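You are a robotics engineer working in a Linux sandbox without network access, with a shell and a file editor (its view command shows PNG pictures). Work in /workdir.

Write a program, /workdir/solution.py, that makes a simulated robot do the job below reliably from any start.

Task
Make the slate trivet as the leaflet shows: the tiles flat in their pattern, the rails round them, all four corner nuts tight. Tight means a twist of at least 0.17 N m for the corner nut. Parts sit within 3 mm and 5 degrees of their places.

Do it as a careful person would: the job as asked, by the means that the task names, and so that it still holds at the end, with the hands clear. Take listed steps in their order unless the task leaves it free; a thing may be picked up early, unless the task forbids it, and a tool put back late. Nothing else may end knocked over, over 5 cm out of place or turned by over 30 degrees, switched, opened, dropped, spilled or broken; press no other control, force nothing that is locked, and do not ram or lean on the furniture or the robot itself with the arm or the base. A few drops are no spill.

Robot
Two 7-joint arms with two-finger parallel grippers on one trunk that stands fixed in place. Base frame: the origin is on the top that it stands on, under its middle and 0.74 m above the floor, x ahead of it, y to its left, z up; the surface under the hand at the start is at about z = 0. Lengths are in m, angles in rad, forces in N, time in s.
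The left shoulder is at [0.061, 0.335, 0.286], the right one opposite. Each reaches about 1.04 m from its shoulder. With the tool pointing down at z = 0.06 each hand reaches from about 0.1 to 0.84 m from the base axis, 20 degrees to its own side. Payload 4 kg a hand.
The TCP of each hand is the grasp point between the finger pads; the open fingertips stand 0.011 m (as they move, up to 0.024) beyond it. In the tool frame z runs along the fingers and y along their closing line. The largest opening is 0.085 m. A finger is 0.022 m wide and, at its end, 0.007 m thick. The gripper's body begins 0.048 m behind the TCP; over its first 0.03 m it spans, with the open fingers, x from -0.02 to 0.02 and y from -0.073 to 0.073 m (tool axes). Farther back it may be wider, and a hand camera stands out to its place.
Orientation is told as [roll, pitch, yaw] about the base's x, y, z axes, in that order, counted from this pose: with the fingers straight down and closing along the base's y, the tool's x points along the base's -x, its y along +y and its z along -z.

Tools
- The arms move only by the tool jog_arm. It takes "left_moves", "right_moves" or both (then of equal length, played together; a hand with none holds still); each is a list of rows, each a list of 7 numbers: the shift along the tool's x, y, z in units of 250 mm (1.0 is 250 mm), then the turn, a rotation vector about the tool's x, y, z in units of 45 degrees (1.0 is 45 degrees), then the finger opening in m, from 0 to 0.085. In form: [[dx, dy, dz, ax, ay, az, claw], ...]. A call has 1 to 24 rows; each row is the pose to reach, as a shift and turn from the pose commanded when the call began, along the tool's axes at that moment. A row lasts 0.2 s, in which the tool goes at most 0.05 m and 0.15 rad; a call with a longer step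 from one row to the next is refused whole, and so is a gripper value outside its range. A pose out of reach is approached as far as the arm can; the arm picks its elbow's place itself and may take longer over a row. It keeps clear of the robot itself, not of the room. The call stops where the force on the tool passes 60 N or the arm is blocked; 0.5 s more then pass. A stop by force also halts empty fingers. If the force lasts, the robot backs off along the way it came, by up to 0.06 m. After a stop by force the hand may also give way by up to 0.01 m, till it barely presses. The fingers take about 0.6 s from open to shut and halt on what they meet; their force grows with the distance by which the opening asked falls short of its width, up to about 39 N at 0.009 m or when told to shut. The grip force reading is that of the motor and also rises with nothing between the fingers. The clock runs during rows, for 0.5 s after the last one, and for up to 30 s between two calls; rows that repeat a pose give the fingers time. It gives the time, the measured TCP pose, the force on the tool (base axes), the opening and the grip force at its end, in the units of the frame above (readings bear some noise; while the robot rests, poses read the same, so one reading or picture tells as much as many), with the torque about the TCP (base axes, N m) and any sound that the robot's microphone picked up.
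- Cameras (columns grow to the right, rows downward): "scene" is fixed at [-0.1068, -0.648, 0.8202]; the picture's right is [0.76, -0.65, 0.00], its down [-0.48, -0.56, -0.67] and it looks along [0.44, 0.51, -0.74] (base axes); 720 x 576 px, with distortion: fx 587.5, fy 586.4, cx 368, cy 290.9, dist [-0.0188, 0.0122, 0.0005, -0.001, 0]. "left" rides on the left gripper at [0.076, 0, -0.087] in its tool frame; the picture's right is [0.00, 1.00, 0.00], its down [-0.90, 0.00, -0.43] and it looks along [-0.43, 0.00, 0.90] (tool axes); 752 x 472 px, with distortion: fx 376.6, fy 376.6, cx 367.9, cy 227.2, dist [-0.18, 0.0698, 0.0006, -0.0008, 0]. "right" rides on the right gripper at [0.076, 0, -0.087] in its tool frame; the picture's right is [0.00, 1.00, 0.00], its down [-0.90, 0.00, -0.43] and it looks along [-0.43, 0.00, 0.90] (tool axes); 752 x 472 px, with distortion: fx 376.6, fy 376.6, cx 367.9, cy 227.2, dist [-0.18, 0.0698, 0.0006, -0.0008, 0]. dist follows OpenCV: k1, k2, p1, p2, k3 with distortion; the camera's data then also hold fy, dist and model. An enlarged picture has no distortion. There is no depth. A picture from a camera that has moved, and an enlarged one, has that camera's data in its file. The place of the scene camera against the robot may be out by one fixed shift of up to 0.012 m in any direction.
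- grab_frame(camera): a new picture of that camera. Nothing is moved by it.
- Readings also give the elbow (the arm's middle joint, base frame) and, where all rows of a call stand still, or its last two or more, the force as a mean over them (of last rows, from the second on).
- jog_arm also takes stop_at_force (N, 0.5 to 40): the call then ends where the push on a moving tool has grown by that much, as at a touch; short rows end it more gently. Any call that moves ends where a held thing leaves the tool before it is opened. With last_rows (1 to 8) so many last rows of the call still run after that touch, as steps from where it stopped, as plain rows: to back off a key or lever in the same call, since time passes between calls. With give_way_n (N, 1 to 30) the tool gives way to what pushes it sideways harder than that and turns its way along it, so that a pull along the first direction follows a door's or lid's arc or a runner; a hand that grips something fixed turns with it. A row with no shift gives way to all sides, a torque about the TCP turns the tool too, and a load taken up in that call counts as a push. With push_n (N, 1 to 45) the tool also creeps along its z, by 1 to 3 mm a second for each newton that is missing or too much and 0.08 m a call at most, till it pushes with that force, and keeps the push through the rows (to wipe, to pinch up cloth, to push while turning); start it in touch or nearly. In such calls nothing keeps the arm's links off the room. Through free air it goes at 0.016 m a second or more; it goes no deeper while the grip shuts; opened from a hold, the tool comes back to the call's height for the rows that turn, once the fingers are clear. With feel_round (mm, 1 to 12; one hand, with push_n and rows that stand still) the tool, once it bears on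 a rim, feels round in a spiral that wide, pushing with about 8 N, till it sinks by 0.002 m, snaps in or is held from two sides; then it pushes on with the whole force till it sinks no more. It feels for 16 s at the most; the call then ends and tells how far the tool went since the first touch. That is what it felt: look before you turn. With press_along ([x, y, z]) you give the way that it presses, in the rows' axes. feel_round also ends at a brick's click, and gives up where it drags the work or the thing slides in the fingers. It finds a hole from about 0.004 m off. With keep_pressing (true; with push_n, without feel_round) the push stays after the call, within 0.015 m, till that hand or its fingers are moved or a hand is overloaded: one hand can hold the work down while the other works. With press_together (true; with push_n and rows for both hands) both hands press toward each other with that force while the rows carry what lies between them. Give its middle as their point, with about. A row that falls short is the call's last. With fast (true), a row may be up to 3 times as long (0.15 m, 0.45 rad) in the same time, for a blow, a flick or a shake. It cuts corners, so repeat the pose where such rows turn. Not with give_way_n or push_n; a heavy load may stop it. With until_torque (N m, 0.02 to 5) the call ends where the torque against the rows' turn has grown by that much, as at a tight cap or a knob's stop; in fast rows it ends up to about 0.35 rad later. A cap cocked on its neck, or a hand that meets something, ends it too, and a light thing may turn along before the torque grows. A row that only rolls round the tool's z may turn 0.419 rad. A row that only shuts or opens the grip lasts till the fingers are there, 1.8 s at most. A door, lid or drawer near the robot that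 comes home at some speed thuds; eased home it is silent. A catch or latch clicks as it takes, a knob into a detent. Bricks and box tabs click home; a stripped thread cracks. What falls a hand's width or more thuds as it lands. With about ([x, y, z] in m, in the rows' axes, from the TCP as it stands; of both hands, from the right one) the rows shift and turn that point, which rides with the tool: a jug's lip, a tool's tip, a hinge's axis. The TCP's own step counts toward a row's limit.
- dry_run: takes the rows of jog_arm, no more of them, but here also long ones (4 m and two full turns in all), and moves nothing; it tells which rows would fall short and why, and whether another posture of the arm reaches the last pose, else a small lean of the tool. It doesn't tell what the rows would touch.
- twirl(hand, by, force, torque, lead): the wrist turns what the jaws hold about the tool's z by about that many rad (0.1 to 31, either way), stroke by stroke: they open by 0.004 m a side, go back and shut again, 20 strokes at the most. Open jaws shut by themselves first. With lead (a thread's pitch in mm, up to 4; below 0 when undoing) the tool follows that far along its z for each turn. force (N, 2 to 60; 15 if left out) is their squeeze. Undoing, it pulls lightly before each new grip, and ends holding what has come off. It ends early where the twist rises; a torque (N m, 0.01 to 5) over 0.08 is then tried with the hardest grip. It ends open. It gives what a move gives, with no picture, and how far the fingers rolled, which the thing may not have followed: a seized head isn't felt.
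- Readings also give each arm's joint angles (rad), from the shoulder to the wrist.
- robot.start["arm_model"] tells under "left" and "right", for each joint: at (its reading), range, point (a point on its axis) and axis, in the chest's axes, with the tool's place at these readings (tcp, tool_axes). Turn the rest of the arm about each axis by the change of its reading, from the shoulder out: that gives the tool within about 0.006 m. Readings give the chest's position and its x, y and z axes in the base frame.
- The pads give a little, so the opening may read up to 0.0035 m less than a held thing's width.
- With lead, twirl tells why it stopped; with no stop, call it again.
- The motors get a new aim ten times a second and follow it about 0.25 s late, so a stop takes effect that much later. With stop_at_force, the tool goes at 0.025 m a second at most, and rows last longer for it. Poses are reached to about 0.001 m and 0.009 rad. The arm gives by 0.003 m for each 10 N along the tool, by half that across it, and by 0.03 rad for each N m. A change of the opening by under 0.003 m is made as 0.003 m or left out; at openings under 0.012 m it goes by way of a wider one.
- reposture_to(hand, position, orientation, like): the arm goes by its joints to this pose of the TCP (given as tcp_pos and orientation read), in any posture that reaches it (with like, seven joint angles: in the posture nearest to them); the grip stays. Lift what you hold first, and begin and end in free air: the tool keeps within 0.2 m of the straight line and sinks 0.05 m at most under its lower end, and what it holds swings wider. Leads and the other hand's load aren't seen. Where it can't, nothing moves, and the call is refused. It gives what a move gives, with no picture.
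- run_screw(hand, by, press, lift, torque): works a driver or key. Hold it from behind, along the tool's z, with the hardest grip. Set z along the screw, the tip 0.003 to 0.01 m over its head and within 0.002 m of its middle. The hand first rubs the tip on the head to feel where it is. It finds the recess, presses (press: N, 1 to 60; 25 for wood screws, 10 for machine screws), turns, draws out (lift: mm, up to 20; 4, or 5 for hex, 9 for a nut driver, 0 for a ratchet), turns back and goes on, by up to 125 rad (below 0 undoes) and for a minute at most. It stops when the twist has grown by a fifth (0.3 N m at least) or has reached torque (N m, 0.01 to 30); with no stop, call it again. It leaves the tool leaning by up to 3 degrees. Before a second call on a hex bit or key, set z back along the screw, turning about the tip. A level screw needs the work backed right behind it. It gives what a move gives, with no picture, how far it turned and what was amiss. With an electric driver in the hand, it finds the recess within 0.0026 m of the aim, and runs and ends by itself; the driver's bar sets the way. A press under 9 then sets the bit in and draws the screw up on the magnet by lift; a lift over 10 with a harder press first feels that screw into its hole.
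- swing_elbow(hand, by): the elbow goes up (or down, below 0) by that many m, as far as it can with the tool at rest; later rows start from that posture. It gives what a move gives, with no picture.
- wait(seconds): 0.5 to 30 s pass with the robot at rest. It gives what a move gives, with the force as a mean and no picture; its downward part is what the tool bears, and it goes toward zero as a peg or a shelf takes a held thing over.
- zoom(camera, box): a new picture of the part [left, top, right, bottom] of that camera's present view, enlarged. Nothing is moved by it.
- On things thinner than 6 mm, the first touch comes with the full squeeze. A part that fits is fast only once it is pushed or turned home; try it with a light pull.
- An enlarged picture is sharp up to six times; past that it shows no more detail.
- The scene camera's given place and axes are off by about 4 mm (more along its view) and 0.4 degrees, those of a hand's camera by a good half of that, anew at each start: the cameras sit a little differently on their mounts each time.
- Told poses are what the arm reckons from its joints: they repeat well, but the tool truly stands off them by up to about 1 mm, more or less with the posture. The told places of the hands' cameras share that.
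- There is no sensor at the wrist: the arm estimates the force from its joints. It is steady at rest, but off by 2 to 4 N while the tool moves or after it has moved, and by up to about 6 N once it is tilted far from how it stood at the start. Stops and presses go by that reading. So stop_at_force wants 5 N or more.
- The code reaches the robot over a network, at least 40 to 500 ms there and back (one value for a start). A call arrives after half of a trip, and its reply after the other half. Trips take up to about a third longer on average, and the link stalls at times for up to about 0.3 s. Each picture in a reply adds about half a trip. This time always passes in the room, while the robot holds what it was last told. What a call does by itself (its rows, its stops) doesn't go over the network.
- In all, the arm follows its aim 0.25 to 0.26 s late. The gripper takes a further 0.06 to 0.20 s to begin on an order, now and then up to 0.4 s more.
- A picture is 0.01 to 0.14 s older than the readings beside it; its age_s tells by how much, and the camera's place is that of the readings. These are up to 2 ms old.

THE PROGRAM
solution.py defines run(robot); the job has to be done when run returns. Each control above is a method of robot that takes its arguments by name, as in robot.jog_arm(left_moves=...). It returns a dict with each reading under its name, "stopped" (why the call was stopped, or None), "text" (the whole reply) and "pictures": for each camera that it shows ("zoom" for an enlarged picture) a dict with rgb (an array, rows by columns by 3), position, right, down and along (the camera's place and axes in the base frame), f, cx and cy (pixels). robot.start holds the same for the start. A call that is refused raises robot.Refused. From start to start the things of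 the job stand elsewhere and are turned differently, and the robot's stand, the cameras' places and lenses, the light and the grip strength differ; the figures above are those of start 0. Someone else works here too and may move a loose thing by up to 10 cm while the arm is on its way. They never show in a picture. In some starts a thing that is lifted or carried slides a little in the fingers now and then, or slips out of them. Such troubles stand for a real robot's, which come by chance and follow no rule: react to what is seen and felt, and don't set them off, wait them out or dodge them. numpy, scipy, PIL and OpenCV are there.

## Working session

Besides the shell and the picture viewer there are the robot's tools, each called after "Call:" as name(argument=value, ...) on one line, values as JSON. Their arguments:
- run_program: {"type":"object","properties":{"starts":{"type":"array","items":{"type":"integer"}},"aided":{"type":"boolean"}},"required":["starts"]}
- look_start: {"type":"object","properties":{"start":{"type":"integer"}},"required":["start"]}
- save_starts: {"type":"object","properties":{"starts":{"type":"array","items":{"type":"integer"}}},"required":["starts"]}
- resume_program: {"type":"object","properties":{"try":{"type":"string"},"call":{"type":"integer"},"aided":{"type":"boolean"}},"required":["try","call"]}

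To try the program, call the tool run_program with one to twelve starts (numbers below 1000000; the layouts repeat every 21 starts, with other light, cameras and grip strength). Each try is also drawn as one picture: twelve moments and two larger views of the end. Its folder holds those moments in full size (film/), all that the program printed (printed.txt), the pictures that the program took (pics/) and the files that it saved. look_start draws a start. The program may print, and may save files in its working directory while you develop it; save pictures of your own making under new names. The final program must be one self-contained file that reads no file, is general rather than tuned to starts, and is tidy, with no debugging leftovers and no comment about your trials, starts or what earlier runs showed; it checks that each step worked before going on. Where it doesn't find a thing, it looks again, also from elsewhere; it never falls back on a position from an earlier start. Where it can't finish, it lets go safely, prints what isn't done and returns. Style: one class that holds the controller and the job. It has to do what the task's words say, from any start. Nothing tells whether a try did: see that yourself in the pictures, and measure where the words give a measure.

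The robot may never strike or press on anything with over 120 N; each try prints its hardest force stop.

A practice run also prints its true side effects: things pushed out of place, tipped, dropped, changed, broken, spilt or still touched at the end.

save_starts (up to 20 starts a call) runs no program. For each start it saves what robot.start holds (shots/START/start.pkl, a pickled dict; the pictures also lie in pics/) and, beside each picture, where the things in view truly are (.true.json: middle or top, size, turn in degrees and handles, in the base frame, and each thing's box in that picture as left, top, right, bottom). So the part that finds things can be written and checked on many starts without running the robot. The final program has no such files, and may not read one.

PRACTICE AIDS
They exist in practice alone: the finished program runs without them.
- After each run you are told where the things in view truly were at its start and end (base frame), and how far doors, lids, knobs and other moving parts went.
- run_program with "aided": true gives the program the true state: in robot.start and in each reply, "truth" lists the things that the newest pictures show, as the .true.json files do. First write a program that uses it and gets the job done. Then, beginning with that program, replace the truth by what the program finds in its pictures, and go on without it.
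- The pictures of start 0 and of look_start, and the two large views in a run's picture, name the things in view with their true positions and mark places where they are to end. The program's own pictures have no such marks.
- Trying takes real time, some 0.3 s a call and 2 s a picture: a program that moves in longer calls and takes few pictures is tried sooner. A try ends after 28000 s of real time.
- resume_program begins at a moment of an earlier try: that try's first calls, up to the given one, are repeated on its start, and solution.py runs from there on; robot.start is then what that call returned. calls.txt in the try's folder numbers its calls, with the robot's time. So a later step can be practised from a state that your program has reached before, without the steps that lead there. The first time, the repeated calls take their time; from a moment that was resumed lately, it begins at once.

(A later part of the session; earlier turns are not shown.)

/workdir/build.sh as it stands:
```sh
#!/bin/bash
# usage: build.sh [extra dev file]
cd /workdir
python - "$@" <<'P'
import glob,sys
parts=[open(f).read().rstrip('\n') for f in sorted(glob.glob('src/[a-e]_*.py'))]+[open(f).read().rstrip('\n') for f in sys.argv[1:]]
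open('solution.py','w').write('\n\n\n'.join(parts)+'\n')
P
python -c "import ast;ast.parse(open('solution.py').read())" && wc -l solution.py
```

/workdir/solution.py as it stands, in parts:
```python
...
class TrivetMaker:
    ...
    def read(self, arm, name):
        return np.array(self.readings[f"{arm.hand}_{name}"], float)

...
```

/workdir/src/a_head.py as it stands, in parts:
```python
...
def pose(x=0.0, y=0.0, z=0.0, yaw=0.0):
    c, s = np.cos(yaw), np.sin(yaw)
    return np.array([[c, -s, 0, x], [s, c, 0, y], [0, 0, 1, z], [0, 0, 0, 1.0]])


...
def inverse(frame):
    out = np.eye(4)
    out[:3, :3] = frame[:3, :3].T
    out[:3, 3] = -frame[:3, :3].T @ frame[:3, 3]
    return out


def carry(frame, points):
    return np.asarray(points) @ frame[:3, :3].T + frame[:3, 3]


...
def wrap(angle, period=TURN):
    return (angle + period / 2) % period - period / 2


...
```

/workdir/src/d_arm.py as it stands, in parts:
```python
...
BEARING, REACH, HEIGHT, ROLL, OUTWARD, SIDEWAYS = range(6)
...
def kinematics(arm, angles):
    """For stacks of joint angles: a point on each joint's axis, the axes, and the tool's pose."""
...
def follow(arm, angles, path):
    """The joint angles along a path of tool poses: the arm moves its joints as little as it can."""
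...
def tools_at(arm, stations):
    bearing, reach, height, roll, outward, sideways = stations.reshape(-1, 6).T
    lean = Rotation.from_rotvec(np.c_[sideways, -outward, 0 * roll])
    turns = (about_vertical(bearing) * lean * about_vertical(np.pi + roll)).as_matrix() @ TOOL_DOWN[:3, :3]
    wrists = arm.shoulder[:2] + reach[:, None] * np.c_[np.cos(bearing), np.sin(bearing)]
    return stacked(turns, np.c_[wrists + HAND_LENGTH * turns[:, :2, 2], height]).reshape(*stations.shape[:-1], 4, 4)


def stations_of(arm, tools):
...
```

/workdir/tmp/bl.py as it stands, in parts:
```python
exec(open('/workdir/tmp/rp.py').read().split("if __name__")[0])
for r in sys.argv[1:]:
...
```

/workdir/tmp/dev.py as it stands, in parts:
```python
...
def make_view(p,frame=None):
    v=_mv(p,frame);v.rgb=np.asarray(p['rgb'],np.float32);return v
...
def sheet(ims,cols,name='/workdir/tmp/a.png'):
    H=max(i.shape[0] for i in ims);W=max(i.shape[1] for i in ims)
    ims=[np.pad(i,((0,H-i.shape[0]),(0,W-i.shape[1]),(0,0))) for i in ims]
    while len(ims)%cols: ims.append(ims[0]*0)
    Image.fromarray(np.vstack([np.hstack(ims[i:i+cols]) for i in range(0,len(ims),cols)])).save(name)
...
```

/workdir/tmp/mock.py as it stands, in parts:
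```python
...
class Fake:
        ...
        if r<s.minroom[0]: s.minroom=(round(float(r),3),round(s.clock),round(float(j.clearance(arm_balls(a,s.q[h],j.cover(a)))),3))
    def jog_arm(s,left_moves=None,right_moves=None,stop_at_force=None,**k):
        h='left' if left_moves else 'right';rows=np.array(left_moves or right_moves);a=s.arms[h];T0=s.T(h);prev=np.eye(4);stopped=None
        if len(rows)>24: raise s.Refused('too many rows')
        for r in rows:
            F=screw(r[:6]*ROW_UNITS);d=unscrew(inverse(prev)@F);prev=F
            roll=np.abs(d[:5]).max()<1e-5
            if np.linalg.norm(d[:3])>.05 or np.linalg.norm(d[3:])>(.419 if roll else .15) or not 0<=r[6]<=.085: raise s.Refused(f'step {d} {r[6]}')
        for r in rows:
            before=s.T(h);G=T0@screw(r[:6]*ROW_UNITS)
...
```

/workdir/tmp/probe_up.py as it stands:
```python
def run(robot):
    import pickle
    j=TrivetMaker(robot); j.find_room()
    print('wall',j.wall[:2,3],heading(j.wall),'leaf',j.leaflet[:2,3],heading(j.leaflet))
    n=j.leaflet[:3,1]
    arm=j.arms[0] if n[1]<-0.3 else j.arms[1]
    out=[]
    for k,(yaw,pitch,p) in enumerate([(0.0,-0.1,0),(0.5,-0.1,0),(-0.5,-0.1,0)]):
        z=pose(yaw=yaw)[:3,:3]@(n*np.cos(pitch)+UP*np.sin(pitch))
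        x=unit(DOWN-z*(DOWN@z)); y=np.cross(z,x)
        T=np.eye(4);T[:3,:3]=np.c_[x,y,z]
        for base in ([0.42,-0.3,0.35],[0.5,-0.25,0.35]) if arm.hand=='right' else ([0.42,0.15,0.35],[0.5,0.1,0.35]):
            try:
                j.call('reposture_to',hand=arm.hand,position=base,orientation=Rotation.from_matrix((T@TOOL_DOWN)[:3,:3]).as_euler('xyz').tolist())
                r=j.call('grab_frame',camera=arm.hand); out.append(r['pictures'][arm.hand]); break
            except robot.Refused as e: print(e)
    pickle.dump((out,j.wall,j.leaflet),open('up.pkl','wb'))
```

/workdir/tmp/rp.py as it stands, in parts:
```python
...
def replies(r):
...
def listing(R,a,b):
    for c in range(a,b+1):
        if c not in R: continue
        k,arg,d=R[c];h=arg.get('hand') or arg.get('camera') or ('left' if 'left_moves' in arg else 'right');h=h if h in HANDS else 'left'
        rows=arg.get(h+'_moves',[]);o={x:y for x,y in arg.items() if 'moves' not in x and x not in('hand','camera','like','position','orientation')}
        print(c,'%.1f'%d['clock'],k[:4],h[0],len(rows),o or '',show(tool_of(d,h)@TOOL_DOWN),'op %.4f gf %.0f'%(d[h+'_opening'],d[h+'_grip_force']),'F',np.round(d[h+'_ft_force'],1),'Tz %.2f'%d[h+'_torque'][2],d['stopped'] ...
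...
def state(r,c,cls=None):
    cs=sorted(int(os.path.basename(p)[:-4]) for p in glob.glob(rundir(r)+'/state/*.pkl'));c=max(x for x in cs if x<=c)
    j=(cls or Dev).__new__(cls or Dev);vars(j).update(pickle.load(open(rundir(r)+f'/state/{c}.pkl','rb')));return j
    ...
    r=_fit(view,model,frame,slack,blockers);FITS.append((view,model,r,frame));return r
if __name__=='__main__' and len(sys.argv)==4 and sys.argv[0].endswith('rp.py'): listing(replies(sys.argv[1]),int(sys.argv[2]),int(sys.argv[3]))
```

Call:
run_program(starts=[20,0,5])

```text
start 20: the program ran to its end; ended at 12 s after 6 calls; force stops 0; side effects: none; picture: runs/022_start20/film.png
truly, at the start (base frame, m): trivet board middle [0.435, -0.117, 0.025], turned -50.0 degrees; long rail middle [0.224, -0.247, 0.008], turned 134.0 degrees; short rail middle [0.3, 0.018, 0.008], turned 41.0 degrees; long rail middle [0.332, -0.221, 0.008], turned -42.0 degrees; short rail middle [0.546, -0.273, 0.008], turned 41.0 degrees; orange square tile middle [0.203, 0.024, 0.006], turned -62.0 degrees; orange square tile middle [0.328, -0.419, 0.006], turned 32.0 degrees; green square tile middle [0.48, -0.592, 0.006], turned -170.0 degrees; green square tile middle [0.101, -0.219, 0.006], turned -85.0 degrees; beige corner tile middle [0.314, 0.204, 0.006], turned -39.0 degrees; beige corner tile middle [0.83, -0.137, 0.006], turned 32.0 degrees; beige corner tile middle [0.606, -0.371, 0.006], turned 3.0 degrees; beige corner tile middle [0.133, 0.144, 0.006], turned -33.0 degrees; black end tile middle [0.707, -0.53, 0.006], turned 61.0 degrees; grey end tile middle [0.13, -0.066, 0.006], turned -171.0 degrees; grey end tile middle [0.083, 0.037, 0.006], turned 46.0 degrees
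truly, at the end (base frame, m): trivet board middle [0.435, -0.117, 0.025], turned -50.0 degrees; long rail middle [0.224, -0.247, 0.008], turned 134.0 degrees; short rail middle [0.3, 0.018, 0.008], turned 41.0 degrees; long rail middle [0.332, -0.221, 0.008], turned -42.0 degrees; short rail middle [0.546, -0.273, 0.008], turned 41.0 degrees; orange square tile middle [0.203, 0.024, 0.006], turned -62.0 degrees; orange square tile middle [0.328, -0.419, 0.006], turned 32.0 degrees; green square tile middle [0.48, -0.592, 0.006], turned -170.0 degrees; green square tile middle [0.101, -0.219, 0.006], turned -85.0 degrees; beige corner tile middle [0.314, 0.204, 0.006], turned -39.0 degrees; beige corner tile middle [0.83, -0.137, 0.006], turned 32.0 degrees; beige corner tile middle [0.606, -0.371, 0.006], turned 3.0 degrees; beige corner tile middle [0.133, 0.144, 0.006], turned -33.0 degrees; black end tile middle [0.707, -0.53, 0.006], turned 61.0 degrees; grey end tile middle [0.13, -0.066, 0.006], turned -171.0 degrees; grey end tile middle [0.083, 0.037, 0.006], turned 46.0 degrees
wall [0.80300202 0.33294826] -0.7457689229224159 leaf [0.50444581 0.00973905] -0.751768922922416
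it found no way there; nothing moved
it found no way there; nothing moved

start 0: the program ran to its end; ended at 9 s after 6 calls; force stops 0; side effects: none; picture: runs/022_start0/film.png
truly, at the start (base frame, m): trivet board middle [0.457, -0.118, 0.025], turned -92.0 degrees; long rail middle [0.225, -0.084, 0.008], turned -90.0 degrees; short rail middle [0.352, 0.081, 0.008], turned -6.0 degrees; long rail middle [0.293, -0.187, 0.008], turned -91.0 degrees; short rail middle [0.457, -0.338, 0.008], turned 0.0 degrees; orange square tile middle [0.147, 0.231, 0.006], turned -135.0 degrees; orange square tile middle [0.36, -0.473, 0.006], turned 91.0 degrees; green square tile middle [0.219, -0.29, 0.006], turned -108.0 degrees; green square tile middle [0.304, 0.234, 0.006], turned 27.0 degrees; beige corner tile middle [0.531, 0.163, 0.006], turned -117.0 degrees; beige corner tile middle [0.593, -0.433, 0.006], turned 80.0 degrees; beige corner tile middle [0.156, -0.393, 0.006], turned 171.0 degrees; beige corner tile middle [0.423, 0.253, 0.006], turned -37.0 degrees; black end tile middle [0.358, -0.571, 0.006], turned -103.0 degrees; grey end tile middle [0.319, 0.376, 0.006], turned -157.0 degrees; grey end tile middle [0.546, 0.311, 0.006], turned -159.0 degrees
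truly, at the end (base frame, m): trivet board middle [0.457, -0.118, 0.025], turned -92.0 degrees; long rail middle [0.225, -0.084, 0.008], turned -90.0 degrees; short rail middle [0.352, 0.081, 0.008], turned -6.0 degrees; long rail middle [0.293, -0.187, 0.008], turned -91.0 degrees; short rail middle [0.457, -0.338, 0.008], turned 0.0 degrees; orange square tile middle [0.147, 0.231, 0.006], turned -135.0 degrees; orange square tile middle [0.36, -0.473, 0.006], turned 91.0 degrees; green square tile middle [0.219, -0.29, 0.006], turned -108.0 degrees; green square tile middle [0.304, 0.234, 0.006], turned 27.0 degrees; beige corner tile middle [0.531, 0.163, 0.006], turned -117.0 degrees; beige corner tile middle [0.593, -0.433, 0.006], turned 80.0 degrees; beige corner tile middle [0.156, -0.393, 0.006], turned 171.0 degrees; beige corner tile middle [0.423, 0.253, 0.006], turned -37.0 degrees; black end tile middle [0.358, -0.571, 0.006], turned -103.0 degrees; grey end tile middle [0.319, 0.376, 0.006], turned -157.0 degrees; grey end tile middle [0.546, 0.311, 0.006], turned -159.0 degrees
wall [ 0.83299223 -0.02517084] -1.5584058405611465 leaf [ 0.60101004 -0.02804536] -1.6284058405611468
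it found no way there; nothing moved
it found no way there; nothing moved
it found no way there; nothing moved
it found no way there; nothing moved

start 5: the program ran to its end; ended at 16 s after 6 calls; force stops 0; side effects: none; picture: runs/022_start5/film.png
truly, at the start (base frame, m): trivet board middle [0.49, -0.049, 0.025], turned 174.0 degrees; long rail middle [0.541, 0.229, 0.008], turned -8.0 degrees; short rail middle [0.999, -0.02, 0.008], turned 97.0 degrees; long rail middle [0.577, 0.139, 0.008], turned -5.0 degrees; short rail middle [0.273, -0.06, 0.008], turned -80.0 degrees; orange square tile middle [0.931, -0.168, 0.006], turned -172.0 degrees; orange square tile middle [0.155, -0.097, 0.006], turned 174.0 degrees; green square tile middle [0.286, 0.23, 0.006], turned 118.0 degrees; green square tile middle [0.699, 0.051, 0.006], turned 174.0 degrees; beige corner tile middle [0.695, -0.115, 0.006], turned -113.0 degrees; beige corner tile middle [0.152, 0.07, 0.006], turned 18.0 degrees; beige corner tile middle [0.038, 0.108, 0.006], turned 42.0 degrees; beige corner tile middle [0.768, 0.309, 0.006], turned 10.0 degrees; black end tile middle [0.25, 0.142, 0.006], turned -137.0 degrees; grey end tile middle [0.772, 0.097, 0.006], turned -163.0 degrees; grey end tile middle [0.836, -0.061, 0.006], turned -32.0 degrees
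truly, at the end (base frame, m): trivet board middle [0.49, -0.049, 0.025], turned 174.0 degrees; long rail middle [0.541, 0.229, 0.008], turned -8.0 degrees; short rail middle [0.999, -0.02, 0.008], turned 97.0 degrees; long rail middle [0.577, 0.139, 0.008], turned -5.0 degrees; short rail middle [0.273, -0.06, 0.008], turned -80.0 degrees; orange square tile middle [0.931, -0.168, 0.006], turned -172.0 degrees; orange square tile middle [0.155, -0.097, 0.006], turned 174.0 degrees; green square tile middle [0.286, 0.23, 0.006], turned 118.0 degrees; green square tile middle [0.699, 0.051, 0.006], turned 174.0 degrees; beige corner tile middle [0.695, -0.115, 0.006], turned -113.0 degrees; beige corner tile middle [0.152, 0.07, 0.006], turned 18.0 degrees; beige corner tile middle [0.768, 0.309, 0.006], turned 10.0 degrees; black end tile middle [0.25, 0.142, 0.006], turned -137.0 degrees; grey end tile middle [0.772, 0.097, 0.006], turned -163.0 degrees; grey end tile middle [0.836, -0.061, 0.006], turned -32.0 degrees; black end tile middle [0.204, -0.228, 0.006], turned -105.0 degrees
wall [ 0.49293622 -0.44049302] 3.140828367624466 leaf [ 0.49313188 -0.18449309] 3.1268283676244657
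```

```bash
cd /workdir; cp solution.py tmp/probe_sol.py; ./build.sh tmp/devrun.py; python - <<'E'
import pickle,numpy as np
from PIL import Image
exec(open('/workdir/tmp/dev.py').read())
ims=[]
for s in (20,0,5):
    out,w,l=pickle.load(open(f'runs/022_start{s}/up.pkl','rb'))
    print(s,len(out),[ (np.round(p['position'],2),np.round(p['along'],2)) for p in out])
    ims+=[np.asarray(p['rgb'])[::-1,::-1] for p in out]+[np.zeros((472,752,3),np.uint8)]*(3-len(out))
sheet([cv2.resize(np.ascontiguousarray(i),None,fx=.7,fy=.7) for i in ims],3)
E
```

```text
1960 solution.py
20 2 [(array([ 0.36, -0.37,  0.28]), array([0.64, 0.69, 0.33])), (array([ 0.4 , -0.39,  0.28]), array([0.24, 0.91, 0.34]))]
0 1 [(array([ 0.34, -0.25,  0.28]), array([ 0.8 , -0.5 ,  0.34]))]
5 3 [(array([0.42, 0.24, 0.28]), array([-0.01, -0.94,  0.34])), (array([0.38, 0.23, 0.28]), array([ 0.44, -0.83,  0.34])), (array([0.46, 0.23, 0.28]), array([-0.46, -0.82,  0.34]))]
```

View /workdir/tmp/a.png

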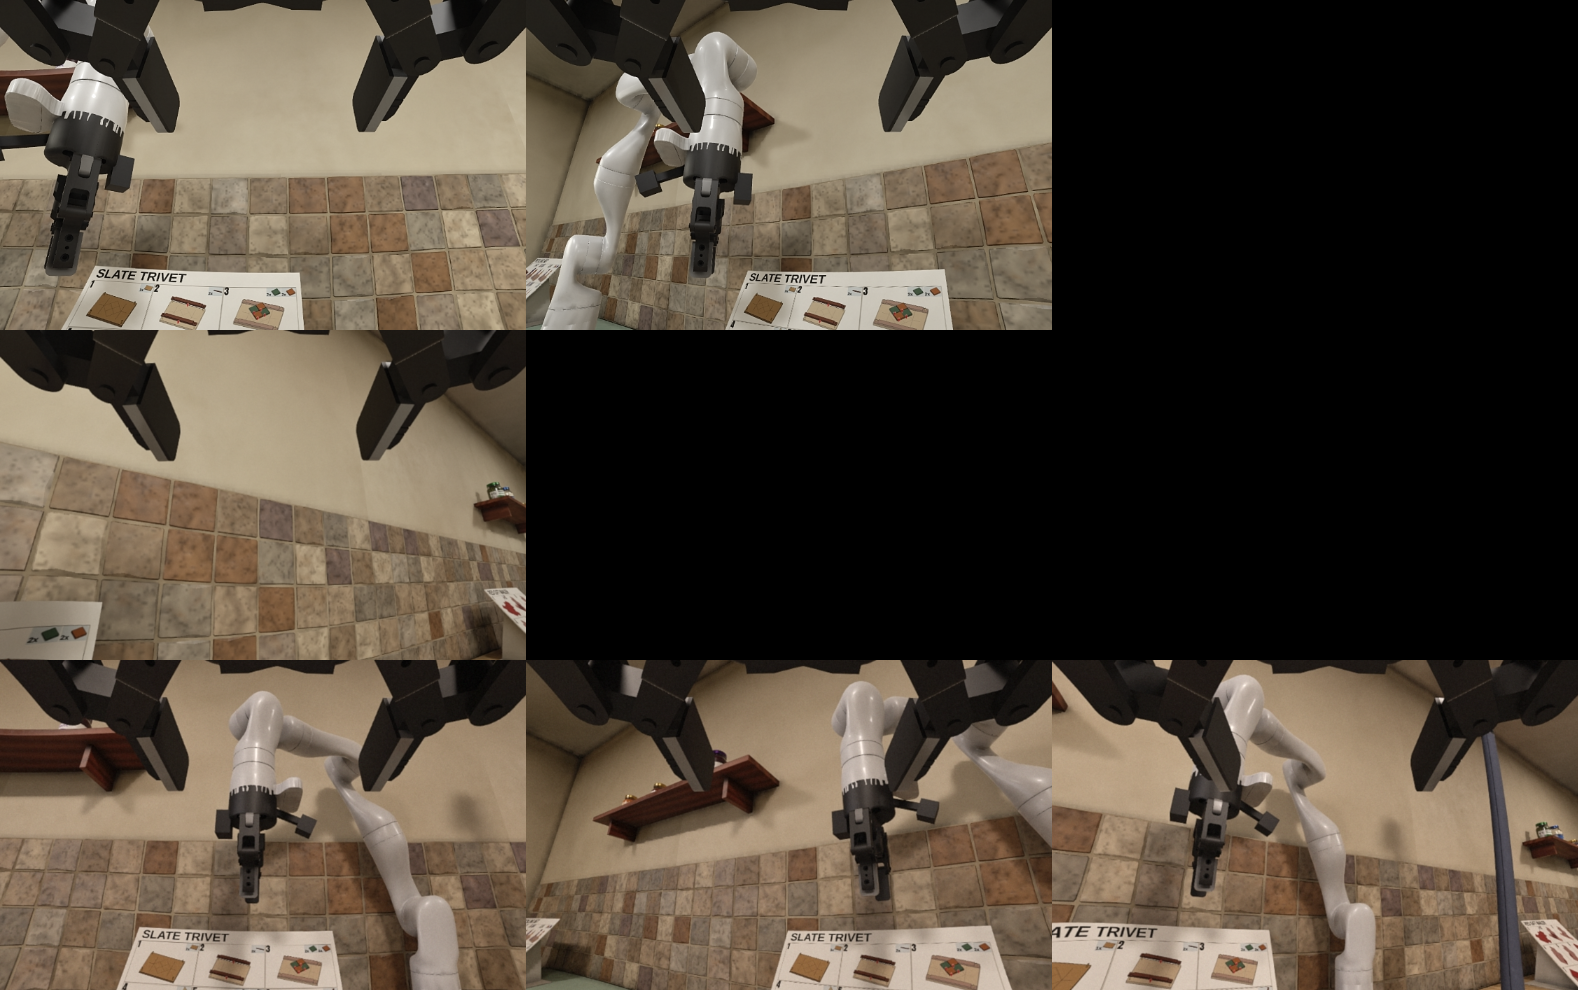

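```bash
cd /workdir; python - <<'E'
import pickle,numpy as np
exec(open('/workdir/tmp/dev.py').read())
out,w,l=pickle.load(open(f'runs/022_start5/up.pkl','rb'))
def ray(p,u,v):
    view=make_view(p); px=np.array([[751-u/0.7,471-v/0.7]])
    M=np.array([[view.focal[0],0,view.centre[0]],[0,view.focal[1],view.centre[1]],[0,0,1]])
    f=cv2.undistortPoints(px.reshape(-1,1,2),M,view.dist).ravel()
    return view.frame[:3,3],view.frame[:3,:3]@np.r_[f,1]
def onwall(p,u,v,w):
    o,d=ray(p,u,v); t=((w[:3,3]-o)@w[:3,1])/(d@w[:3,1]); return o+t*d
def onz(p,u,v,z):
    o,d=ray(p,u,v); return o+d*(z-o[2])/d[2]
b=onwall(out[1],779-526,784-660,w); print('back right corner',b, 'front',onz(out[1],750-526,759-660,b[2]),'front left',onz(out[1],595-526,820-660,b[2]))
print('bracket bottom',onwall(out[1],737-526,812-660,w), onwall(out[0],108,792-660,w))
print('tile top',onwall(out[0],150,840-660,w))
out,w,l=pickle.load(open(f'runs/022_start20/up.pkl','rb'))
for D in (0.0,0.11,0.13):
    w2=w@pose(y=-D)
    b=onwall(out[1],775-526,122,w2); print(D,'20: back right',b,carry(inverse(w2),b),'tile top',onwall(out[0],263,178,w2), 'leaf in wall',carry(inverse(w2),l[:3,3]))
E
```

```text
back right corner [ 0.7878 -0.4407  0.7368] front [ 0.7873 -0.2739  0.7368] front left [ 1.7563 -0.2769  0.7368]
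bracket bottom [ 0.9647 -0.4409  0.6698] [ 0.9087 -0.4408  0.6535]
tile top [ 0.743  -0.4407  0.4991]
0.0 20: back right [0.5632 0.5545 0.8405] [-0.3265  0.      0.8405] tile top [0.9    0.2434 0.5494] leaf in wall [-0.   -0.44  0.  ]
0.11 20: back right [0.5404 0.4258 0.7647] [-0.2559  0.      0.7647] tile top [0.8268 0.1612 0.5137] leaf in wall [-0.   -0.33  0.  ]
0.13 20: back right [0.5362 0.4024 0.7509] [-0.2431  0.      0.7509] tile top [0.8135 0.1463 0.5072] leaf in wall [ 0.   -0.31  0.  ]
```

```bash
cd /workdir; cat runs/021_start5/printed.txt | cut -c1-200 | tail -60; python - <<'E'
exec(open('/workdir/tmp/rp.py').read().split("if __name__")[0])
R=replies('21_5')
for c in range(640,745):
    k,a,d=R[c]
    if k=='grab_frame': continue
    print(c,k[:5],a.get('hand') or ('l' if 'left_moves' in a else 'r'),len(a.get('right_moves',[])),np.round(d['right_joint angles'],2),np.round(d['right_elbow'],2),(d['stopped'] or '')[:50])
E
```

```text
  110.8 s  [51] long rail laid, 1.1 mm and 0.0 degrees off
  130.5 s  [68] long rail laid, 1.2 mm and 0.0 degrees off
  161.6 s  [96] orange tile laid, 0.7 mm and 0.3 degrees off
  210.8 s  [128] orange tile laid, 1.0 mm and 0.0 degrees off
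  230.2 s  [146] green tile laid, 1.1 mm and 0.2 degrees off
  256.6 s  [167] green tile laid, 0.4 mm and 0.1 degrees off
  286.8 s  [193] beige tile laid, 1.2 mm and 0.0 degrees off
  317.6 s  [218] beige tile laid, 1.4 mm and 0.1 degrees off
  341.5 s  [237] beige tile laid, 0.4 mm and 0.1 degrees off
  396.5 s  [271] beige tile laid, 0.2 mm and 0.5 degrees off
  432.2 s  [303] black tile laid, 1.2 mm and 0.2 degrees off
  474.7 s  [331] black tile laid, 1.1 mm and 0.1 degrees off
  503.7 s  [354] grey tile laid, 0.3 mm and 0.4 degrees off
  526.7 s  [371] the grey tile stopped 15 mm above its place
  542.8 s  [386] grey tile laid, 0.5 mm and 0.2 degrees off
  545.5 s  [388] the beige tile needs a closer look
  557.8 s  [402] beige tile laid, 0.5 mm and 0.2 degrees off
  573.1 s  [417] short rail laid, 1.2 mm and 0.1 degrees off
  594.3 s  [428] the short rail isn't where it was
  682.7 s  [465] no short rail can be found
  742.9 s  [492] no short rail can be found
  797.5 s  [518] no short rail can be found
  836.6 s  [542] the top of the short rail isn't felt where it should be
  889.4 s  [584] short rail laid, 0.3 mm and 0.1 degrees off
  906.7 s  [600] nut laid, 0.6 mm and 0.0 degrees off
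 1077.0 s  [629] nut tight
 1101.9 s  [644] nut laid, 0.3 mm and 0.0 degrees off
 1271.7 s  [674] nut tight
 1273.0 s  [675] the right hand was stopped: stopped in row 1 (right hand): the arm was blocked (upper arm on something outside); the commanded pose is now the measured one
 1304.2 s  [695] nut laid, 1.2 mm and 0.0 degrees off
 1325.2 s  [703] the right hand was stopped: stopped in row 10 (right hand): the arm was blocked; the commanded pose is now the measured one
 1364.3 s  [717] the right hand was stopped: stopped in row 11 (right hand): the arm was blocked; the commanded pose is now the measured one
 1470.2 s  [741] the right hand was stopped: stopped in row 10 (right hand): the arm was blocked (upper arm on something outside); the commanded pose is now the measured one
 1516.3 s  [756] nut tight
 1563.7 s  [787] nut laid, 1.4 mm and 0.0 degrees off
 1736.1 s  [818] nut tight
 1742.6 s  [823] the green tile needs a closer look
 1742.6 s  [823] the beige tile needs a closer look
 1742.6 s  [823] the black tile needs a closer look
 1742.6 s  [823] the grey tile needs a closer look
 1750.4 s  [832] green tile laid, 0.6 mm and 0.7 degrees off
 1762.6 s  [846] beige tile laid, 0.3 mm and 0.0 degrees off
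 1770.5 s  [855] black tile laid, 0.5 mm and 0.1 degrees off
 1775.6 s  [859] the fingers met something on the way down beside the grey tile
 1779.7 s  [862] grey tile laid, 0.6 mm and 0.2 degrees off
 1782.9 s  [864] the black tile needs a closer look
 1789.5 s  [868] the fingers met something on the way down beside the black tile
 1795.8 s  [875] black tile laid, 1.3 mm and 0.1 degrees off
 1799.9 s  [878] the trivet is finished
640 jog_a r 1 [ 0.66  0.49  0.05  2.1  -0.04  0.55 -0.67] [ 0.22 -0.21  0.66] 
641 jog_a r 3 [ 0.65  0.52  0.05  2.1  -0.05  0.52 -0.67] [ 0.23 -0.21  0.65] stopped in row 3 (right hand): the force on the to
642 jog_a r 1 [ 0.65  0.52  0.05  2.1  -0.04  0.52 -0.66] [ 0.23 -0.21  0.65] 
643 jog_a r 2 [ 0.66  0.36  0.06  2.03 -0.03  0.74 -0.68] [ 0.18 -0.24  0.68] 
645 jog_a r 20 [ 0.18  0.52 -0.6   2.06  0.46  0.69  1.35] [ 0.26 -0.3   0.65] 
647 jog_a r 1 [ 0.21  0.56 -0.56  2.07  0.49  0.64  1.31] [ 0.28 -0.29  0.64] 
648 jog_a r 4 [ 0.24  0.61 -0.52  2.09  0.54  0.58  1.27] [ 0.29 -0.28  0.63] 
649 jog_a r 2 [ 0.24  0.6  -0.52  2.09  0.54  0.58  1.27] [ 0.29 -0.28  0.63] 
650 twirl right 0 [ 1.    0.57  0.53  2.12 -0.53  0.58 -1.67] [ 0.19 -0.14  0.64] 
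651 jog_a r 11 [-0.06  0.82 -1.03  2.09  1.    0.84  0.83] [ 0.36 -0.36  0.58] 
652 twirl right 0 [ 0.86  0.55  0.33  2.12 -0.35  0.53 -1.86] [ 0.21 -0.17  0.64] 
653 jog_a r 11 [-0.12  0.91 -1.16  2.08  1.09  0.95  0.75] [ 0.39 -0.38  0.55] 
654 twirl right 0 [ 0.8   0.54  0.26  2.12 -0.28  0.52 -1.92] [ 0.21 -0.18  0.65] 
655 jog_a r 11 [-0.12  0.91 -1.16  2.08  1.09  0.96  0.75] [ 0.39 -0.38  0.55] 
656 twirl right 0 [ 0.81  0.54  0.27  2.11 -0.28  0.52 -1.92] [ 0.22 -0.17  0.64] 
657 jog_a r 11 [-0.13  0.93 -1.19  2.08  1.1   0.98  0.74] [ 0.39 -0.38  0.54] 
658 twirl right 0 [ 0.79  0.54  0.25  2.11 -0.26  0.52 -1.95] [ 0.22 -0.18  0.65] 
659 jog_a r 11 [-0.13  0.94 -1.2   2.08  1.11  0.99  0.73] [ 0.39 -0.38  0.54] 
660 twirl right 0 [ 0.79  0.54  0.25  2.12 -0.26  0.52 -1.93] [ 0.22 -0.18  0.65] 
661 jog_a r 11 [-0.13  0.94 -1.2   2.08  1.11  0.99  0.72] [ 0.39 -0.38  0.54] 
662 twirl right 0 [ 0.79  0.54  0.25  2.11 -0.26  0.52 -1.94] [ 0.22 -0.18  0.65] 
663 jog_a r 11 [-0.13  0.92 -1.18  2.08  1.09  0.98  0.75] [ 0.39 -0.38  0.54] 
664 twirl right 0 [ 0.8   0.54  0.26  2.11 -0.27  0.53 -1.93] [ 0.22 -0.18  0.65] 
665 jog_a r 11 [-0.13  0.92 -1.18  2.07  1.08  0.98  0.76] [ 0.39 -0.38  0.54] 
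666 twirl right 0 [ 0.8   0.54  0.26  2.11 -0.27  0.53 -1.93] [ 0.22 -0.18  0.64] 
667 jog_a r 11 [-0.13  0.92 -1.17  2.08  1.09  0.97  0.76] [ 0.39 -0.38  0.55] 
668 twirl right 0 [ 0.01  0.75 -0.89  2.08  0.87  0.76 -0.01] [ 0.34 -0.34  0.6 ] the twist at the wrist rose to the torque asked fo
669 jog_a r 4 [-0.14  0.98 -1.26  2.08  1.15  1.06  0.7 ] [ 0.4  -0.39  0.52] 
670 twirl right 0 [-0.14  0.96 -1.23  2.07  1.11  1.03  0.55] [ 0.4  -0.39  0.53] the arm was blocked (upper arm on something outsid
671 jog_a r 2 [-0.14  0.97 -1.25  2.08  1.13  1.05  0.71] [ 0.4  -0.39  0.53] 
672 twirl right 0 [-0.12  0.92 -1.18  2.07  1.08  0.99  0.43] [ 0.39 -0.38  0.55] the twist at the wrist rose to the torque asked fo
673 jog_a r 2 [-0.16  0.85 -1.26  2.03  0.96  1.06  0.51] [ 0.37 -0.39  0.57] 
675 jog_a r 1 [-0.18  0.83 -1.34  2.    0.9   1.12  0.55] [ 0.36 -0.39  0.57] stopped in row 1 (right hand): the arm was blocked
676 wait r 0 [-0.18  0.83 -1.34  2.    0.9   1.12  0.55] [ 0.36 -0.39  0.57] 
677 repos left 0 [-0.18  0.83 -1.33  2.    0.9   1.12  0.55] [ 0.36 -0.39  0.57] 
678 repos right 0 [ 0.09  0.34 -0.44  2.02  0.2   0.82  1.42] [ 0.2  -0.32  0.68] 
679 jog_a r 24 [ 0.08  1.22 -0.1   0.44  0.1   1.48  0.51] [ 0.45 -0.31  0.43] 
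681 jog_a r 2 [ 0.07  1.25 -0.1   0.51  0.1   1.38  0.51] [ 0.46 -0.31  0.42] 
682 jog_a r 5 [ 0.07  1.27 -0.1   0.54  0.1   1.33  0.51] [ 0.46 -0.31  0.41] 
683 jog_a r 1 [ 0.07  1.27 -0.1   0.54  0.1   1.33  0.51] [ 0.46 -0.31  0.41] 
684 jog_a r 12 [ 0.23  0.84 -0.18  1.3   0.17  1.    0.7 ] [ 0.37 -0.26  0.57] 
686 jog_a r 1 [ 0.22  0.86 -0.19  1.31  0.17  0.98  0.72] [ 0.37 -0.27  0.56] 
687 jog_a r 2 [ 0.23  0.85 -0.19  1.32  0.17  0.98  0.71] [ 0.37 -0.26  0.56] 
688 jog_a r 2 [ 0.22  0.86 -0.19  1.31  0.17  0.98  0.71] [ 0.37 -0.26  0.56] 
689 jog_a r 2 [ 0.22  0.86 -0.19  1.31  0.17  0.98  0.72] [ 0.37 -0.26  0.56] 
690 jog_a r 2 [ 0.23  0.86 -0.19  1.3   0.17  1.    0.72] [ 0.37 -0.26  0.56] 
691 jog_a r 2 [ 0.23  0.86 -0.19  1.31  0.18  0.98  0.71] [ 0.37 -0.26  0.56] 
692 jog_a r 3 [ 0.23  0.87 -0.18  1.32  0.18  0.96  0.71] [ 0.38 -0.26  0.56] stopped in row 3 (right hand): the force on the to
693 jog_a r 1 [ 0.23  0.88 -0.18  1.32  0.18  0.96  0.71] [ 0.38 -0.26  0.56] 
694 jog_a r 2 [ 0.22  0.79 -0.2   1.25  0.16  1.12  0.73] [ 0.35 -0.27  0.58] 
696 jog_a r 13 [ 0.04  0.9  -0.57  1.27  0.5   1.11  2.07] [ 0.39 -0.32  0.55] 
698 jog_a r 1 [ 0.04  0.93 -0.56  1.29  0.51  1.06  2.06] [ 0.4  -0.32  0.54] 
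699 jog_a r 2 [ 0.04  0.93 -0.56  1.3   0.51  1.06  2.05] [ 0.39 -0.32  0.54] 
700 jog_a r 5 [ 0.05  0.96 -0.55  1.31  0.52  1.02  2.04] [ 0.4  -0.32  0.53] 
701 jog_a r 2 [ 0.05  0.96 -0.55  1.31  0.52  1.02  2.05] [ 0.4  -0.32  0.53] 
702 twirl right 0 [ 0.46  0.88  0.24  1.33 -0.22  0.96 -0.84] [ 0.35 -0.19  0.55] 
703 jog_a r 10 [-0.11  1.1  -0.97  1.31  0.93  1.19  1.57] [ 0.43 -0.38  0.48] stopped in row 10 (right hand): the arm was blocke
704 wait r 0 [-0.11  1.1  -0.97  1.31  0.92  1.19  1.56] [ 0.43 -0.38  0.48] 
705 jog_a r 1 [-0.12  1.06 -0.99  1.29  0.89  1.23  1.58] [ 0.42 -0.38  0.5 ] 
706 jog_a r 2 [-0.12  1.   -1.04  1.23  0.85  1.34  1.62] [ 0.41 -0.38  0.52] 
707 repos right 0 [ 0.17  0.78 -0.55  1.3   0.41  1.18  1.9 ] [ 0.35 -0.29  0.59] 
708 jog_a r 4 [ 0.12  0.87 -0.4   1.27  0.34  1.07  1.57] [ 0.38 -0.3   0.56] 
710 jog_a r 1 [ 0.13  0.89 -0.39  1.29  0.36  1.03  1.56] [ 0.38 -0.29  0.55] 
711 jog_a r 2 [ 0.13  0.89 -0.39  1.29  0.36  1.03  1.56] [ 0.38 -0.3   0.55] 
712 jog_a r 5 [ 0.13  0.92 -0.38  1.31  0.37  0.99  1.54] [ 0.39 -0.29  0.54] 
713 jog_a r 2 [ 0.13  0.92 -0.39  1.31  0.37  0.99  1.55] [ 0.39 -0.29  0.54] 
714 twirl right 0 [ 0.6   0.92  0.53  1.33 -0.49  1.02 -1.85] [ 0.34 -0.14  0.54] 
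715 jog_a r 11 [-0.1   1.09 -0.94  1.29  0.89  1.19  1.23] [ 0.43 -0.38  0.48] 
716 twirl right 0 [ 0.51  0.89  0.35  1.33 -0.32  0.98 -1.97] [ 0.35 -0.18  0.55] 
717 jog_a r 11 [-0.12  1.11 -1.    1.29  0.94  1.22  1.05] [ 0.43 -0.38  0.48] stopped in row 11 (right hand): the arm was blocke
718 wait r 0 [-0.12  1.11 -1.    1.3   0.94  1.22  1.04] [ 0.43 -0.38  0.48] 
719 jog_a r 1 [-0.12  1.08 -1.02  1.28  0.92  1.26  1.06] [ 0.42 -0.38  0.49] 
720 jog_a r 2 [-0.12  1.02 -1.06  1.22  0.87  1.36  1.09] [ 0.41 -0.38  0.51] 
721 repos right 0 [ 0.43  0.65 -0.51  1.53  0.35  1.05  1.69] [ 0.29 -0.23  0.62] 
722 jog_a r 10 [ 0.22  0.83 -0.19  1.28  0.16  1.04  1.09] [ 0.36 -0.27  0.57] 
724 jog_a r 1 [ 0.23  0.85 -0.18  1.3   0.16  1.    1.08] [ 0.37 -0.26  0.56] 
725 jog_a r 2 [ 0.23  0.86 -0.18  1.3   0.16  1.    1.09] [ 0.37 -0.26  0.56] 
726 jog_a r 5 [ 0.23  0.88 -0.18  1.31  0.17  0.96  1.08] [ 0.38 -0.26  0.55] 
727 jog_a r 2 [ 0.23  0.88 -0.18  1.31  0.17  0.96  1.08] [ 0.38 -0.26  0.55] 
728 twirl right 0 [ 0.61  0.92  0.55  1.33 -0.51  1.03 -1.85] [ 0.34 -0.14  0.54] 
729 jog_a r 10 [-0.06  1.04 -0.82  1.3   0.77  1.13  0.7 ] [ 0.42 -0.36  0.5 ] 
730 twirl right 0 [ 0.48  0.88  0.31  1.33 -0.29  0.98 -1.99] [ 0.35 -0.18  0.55] 
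731 jog_a r 10 [-0.11  1.09 -0.96  1.29  0.88  1.2   0.63] [ 0.43 -0.38  0.48] 
732 twirl right 0 [ 0.46  0.88  0.25  1.33 -0.24  0.96 -2.03] [ 0.35 -0.19  0.55] 
733 jog_a r 10 [-0.07  1.05 -0.87  1.3   0.81  1.15  0.67] [ 0.42 -0.36  0.5 ] 
734 twirl right 0 [ 0.48  0.88  0.29  1.33 -0.27  0.97 -2.01] [ 0.35 -0.18  0.55] 
735 jog_a r 10 [-0.12  1.12 -1.03  1.29  0.95  1.24  0.6 ] [ 0.43 -0.38  0.47] 
736 twirl right 0 [ 0.42  0.87  0.2   1.32 -0.19  0.97 -2.05] [ 0.36 -0.2   0.56] 
737 jog_a r 10 [-0.11  1.1  -0.98  1.29  0.91  1.21  0.61] [ 0.43 -0.38  0.48] 
738 twirl right 0 [ 0.45  0.88  0.24  1.33 -0.23  0.97 -2.04] [ 0.35 -0.19  0.55] 
739 jog_a r 10 [-0.08  1.06 -0.87  1.3   0.82  1.15  0.66] [ 0.42 -0.37  0.5 ] 
740 twirl right 0 [ 0.47  0.88  0.29  1.32 -0.27  0.98 -2.01] [ 0.35 -0.19  0.55] 
741 jog_a r 10 [-0.12  1.1  -0.98  1.29  0.92  1.22  0.57] [ 0.43 -0.38  0.48] stopped in row 10 (right hand): the arm was blocke
742 wait r 0 [-0.11  1.1  -0.98  1.29  0.91  1.22  0.56] [ 0.43 -0.38  0.48] 
743 jog_a r 1 [-0.12  1.08 -1.    1.28  0.89  1.25  0.58] [ 0.42 -0.38  0.49] 
744 jog_a r 2 [-0.12  1.01 -1.04  1.22  0.85  1.35  0.61] [ 0.41 -0.38  0.51] 
```

```bash
cd /workdir; python - <<'E'
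exec(open('/workdir/tmp/rp.py').read().split("if __name__")[0])
R=replies('21_5');j=state('21_5',645);arm=j.arms[1]
for c in (645,650,651,652,653,669,702,703,728,729,730,731):
    q0=np.array(R[c-1][2]['right_joint angles']);q1=np.array(R[c][2]['right_joint angles'])
    T0,T1=kinematics(arm,q0)[2],kinematics(arm,q1)[2]
    s0,s1=stations_of(arm,T0),stations_of(arm,T1)
    k,a,d=R[c]
    if k=='twirl': want=-a['by']
    else: want=-a['right_moves'][-1][5]*np.pi/4
    s1[ROLL]=s0[ROLL]+want+wrap(s1[ROLL]-s0[ROLL]-want)
    print(c,k,'%.1fs'%(d['clock']-R[c-1][2]['clock']),'roll %.2f'%(s1[ROLL]-s0[ROLL]),'pred',follow(arm,q0,tools_at(arm,np.linspace(s0,s1,40)))[-1].round(2),'real',q1.round(2))
print(R[650][2]['text'][:900])
E
```

```text
645 jog_arm 4.8s roll 2.52 pred [ 0.19  0.52 -0.58  2.06  0.45  0.69  1.36] real [ 0.18  0.52 -0.6   2.06  0.46  0.69  1.35]
650 twirl 10.3s roll -4.00 pred [ 1.04  0.59  0.6   2.12 -0.59  0.6  -1.61] real [ 1.    0.57  0.53  2.12 -0.53  0.58 -1.67]
651 jog_arm 4.3s roll 4.00 pred [ 0.2   0.62 -0.58  2.09  0.61  0.59  1.21] real [-0.06  0.82 -1.03  2.09  1.    0.84  0.83]
652 twirl 10.0s roll -4.00 pred [ 0.63  0.53  0.02  2.11 -0.02  0.5  -2.18] real [ 0.86  0.55  0.33  2.12 -0.35  0.53 -1.86]
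653 jog_arm 3.6s roll 4.01 pred [ 0.08  0.69 -0.77  2.09  0.78  0.67  1.04] real [-0.12  0.91 -1.16  2.08  1.09  0.95  0.75]
669 jog_arm 1.5s roll 0.97 pred [-0.09  0.87 -1.11  2.08  1.05  0.92  0.8 ] real [-0.14  0.98 -1.26  2.08  1.15  1.06  0.7 ]
702 twirl 9.6s roll -3.40 pred [ 0.49  0.89  0.3   1.33 -0.28  0.96 -0.8 ] real [ 0.46  0.88  0.24  1.33 -0.22  0.96 -0.84]
703 jog_arm 3.6s roll 3.16 pred [ 0.05  0.95 -0.55  1.32  0.53  1.01  1.8 ] real [-0.11  1.1  -0.97  1.31  0.93  1.19  1.57]
728 twirl 9.6s roll -3.40 pred [ 0.66  0.94  0.66  1.34 -0.61  1.07 -1.78] real [ 0.61  0.92  0.55  1.33 -0.51  1.03 -1.85]
729 jog_arm 3.6s roll 3.40 pred [ 0.17  0.9  -0.3   1.31  0.28  0.98  1.01] real [-0.06  1.04 -0.82  1.3   0.77  1.13  0.7 ]
730 twirl 9.8s roll -3.40 pred [ 0.31  0.87 -0.02  1.32  0.02  0.95 -2.21] real [ 0.48  0.88  0.31  1.33 -0.29  0.98 -1.99]
731 jog_arm 3.6s roll 3.40 pred [ 0.05  0.95 -0.54  1.3   0.5   1.03  0.86] real [-0.11  1.09 -0.96  1.29  0.88  1.2   0.63]
clock: 1120.5
left_tcp_pos: [0.3151, 0.4387, 0.2995]
left_orientation: [-0.004, -0.005, -0.815]
left_ft_force: [1.9, 1.2, 0.0]
left_mean force: [1.9, 1.21, -0.05]
left_torque: [-0.17, 0.25, -0.12]
left_opening: 0.0365
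left_grip_force: 0.1
left_joint angles: [0.663, -0.14, 0.965, 1.96, 0.113, 1.264, -2.063]
left_elbow: [0.023, 0.3689, 0.703]
right_tcp_pos: [0.3577, -0.1188, 0.0625]
right_orientation: [0.0, 0.0, 1.559]
right_ft_force: [-0.8, -0.6, 0.5]
right_mean force: [-0.67, -0.58, 0.49]
right_torque: [0.33, -0.3, -0.13]
right_opening: 0.0372
right_grip_force: 0.1
right_joint angles: [0.998, 0.574, 0.531, 2.122, -0.529, 0.576, -1.669]
right_elbow: [0.1899, -0.139, 0.6372]
chest position: [-0.0002, -0.0001, 0.2857]
chest axes: [[1.0, 0.0, 0.0], [0.0, 1.0, 0.0], [0.0, 0.0, 1.0]]
fingers rolled: 3.997
strokes: 2
```

```bash
cd /workdir; cat tmp/i1.py; cat tmp/i2.py; for s in 2 4 7 8 9; do echo == $s; grep -v "laid,\|no black\|no grey\|blocked" runs/021_start$s/printed.txt | cut -c1-160 | head -14; done
```

```text
exec(open('/workdir/tmp/rp.py').read())
def inspect(r,cs,k=1,cols=2,last=2):
    R=replies(r);ims=[]
    for c in cs:
        j=replay(r,c,R);c0=j.count;FITS.clear();j.checkpoint=lambda:None;step(j)
        print('from',c0,'to',j.robot.count,'board',show(j.board),[(a.load.name,show(inverse(a.load.grip))) for a in j.arms if a.load])
        views=[]
        for f in FITS:
            if not any(f[0].light is v.light for v in views): views.append(f[0])
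        for v in views:
            fs=[f for f in FITS if f[0].light is v.light]
            print('   ',[('%d e %.2f'%(len(f[1].edges),f[2].share),show(inverse(f[3])@f[2].frame)) for f in fs][-4:])
            ims.append(draw(fs[-1][0],[f[2] for f in fs[-last:]],k))
    sheet(ims[:6],cols);return j
if sys.argv[0].endswith('i1.py'): inspect(sys.argv[1],map(int,sys.argv[2:]))
exec(open('/workdir/tmp/rp.py').read())
# top-down rectified view of the board for given grab calls, with nominal seats
def topdown(r,c,R,z=TILE_HEIGHT,k=2.6):
    j=state(r,c);d=withpics(R[c][2]);h=list(d['pictures'])[0];j.readings.update(d);arm=j.arms[HANDS.index(h)]
    v=j.view_of(d['pictures'][h],arm);B=j.board
    xs=np.arange(-145,145,1/k)/1000;ys=-np.arange(-103,103,1/k)/1000
    P=carry(B,np.dstack(np.meshgrid(xs,ys,[z])));px=project(v,P)
    im=(255*(sample(v.rgb,px).clip(0,255)/255)**.7).astype(np.uint8);im[~in_sight(v,px,0)]//=3
    for s in j.seats:
        if s.name.endswith('tile'):
            o=carry(s.frame,np.c_[KINDS[s.name].shape.outline,np.zeros(len(KINDS[s.name].shape.outline))])[:,:2]*1000
            cv2.polylines(im,[(np.c_[(o[:,0]+145)*k,(103-o[:,1])*k]*16).astype(np.int32)],True,(0,255,255),1,cv2.LINE_AA,4)
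    cv2.putText(im,str(c),(5,20),0,.7,(255,0,0),2);return im
if sys.argv[0].endswith('i2.py'):
    R=replies(sys.argv[1]);sheet([topdown(sys.argv[1],int(c),R) for c in sys.argv[2:]],2)
== 2
  152.0 s  [62] the long rail slipped out of the right hand
  591.2 s  [364] the black tile needs a closer look
  593.8 s  [366] the black tile isn't where it was
 1339.3 s  [694] giving up: too much has gone wrong with this step
 1345.9 s  [697] not done: black tile, short rail, short rail, nut, nut, nut, nut
== 4
  423.7 s  [287] the black tile isn't where it was
 1052.5 s  [589] giving up: too much has gone wrong with this step
 1056.4 s  [591] not done: black tile, grey tile, grey tile, short rail, short rail, nut, nut, nut, nut
== 7
  151.3 s  [56] the long rail stopped 27 mm above its place
  164.0 s  [67] the long rail stopped 26 mm above its place
  244.7 s  [121] the left hand has no clear way
  248.7 s  [122] the left hand has no clear way
  707.3 s  [406] the grey tile isn't where it was
 1423.8 s  [701] giving up: too much has gone wrong with this step
 1428.6 s  [703] not done: grey tile, short rail, short rail, nut, nut, nut, nut
== 8
  319.3 s  [184] the beige tile isn't where it was
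  624.3 s  [378] the beige tile needs a closer look
  637.1 s  [389] the black tile needs a closer look
  637.1 s  [389] the black tile needs a closer look
  639.3 s  [391] the black tile isn't where it was
 1324.7 s  [698] giving up: too much has gone wrong with this step
 1329.9 s  [700] not done: black tile, short rail, short rail, nut, nut, nut, nut
== 9
  216.8 s  [125] the fingers did not close on the green tile as they should
  221.3 s  [129] the green tile isn't where it was
  540.4 s  [340] the black tile needs a closer look
  572.4 s  [364] the black tile isn't where it was
 1209.6 s  [671] giving up: too much has gone wrong with this step
 1217.8 s  [674] not done: black tile, short rail, short rail, nut, nut, nut, nut
```

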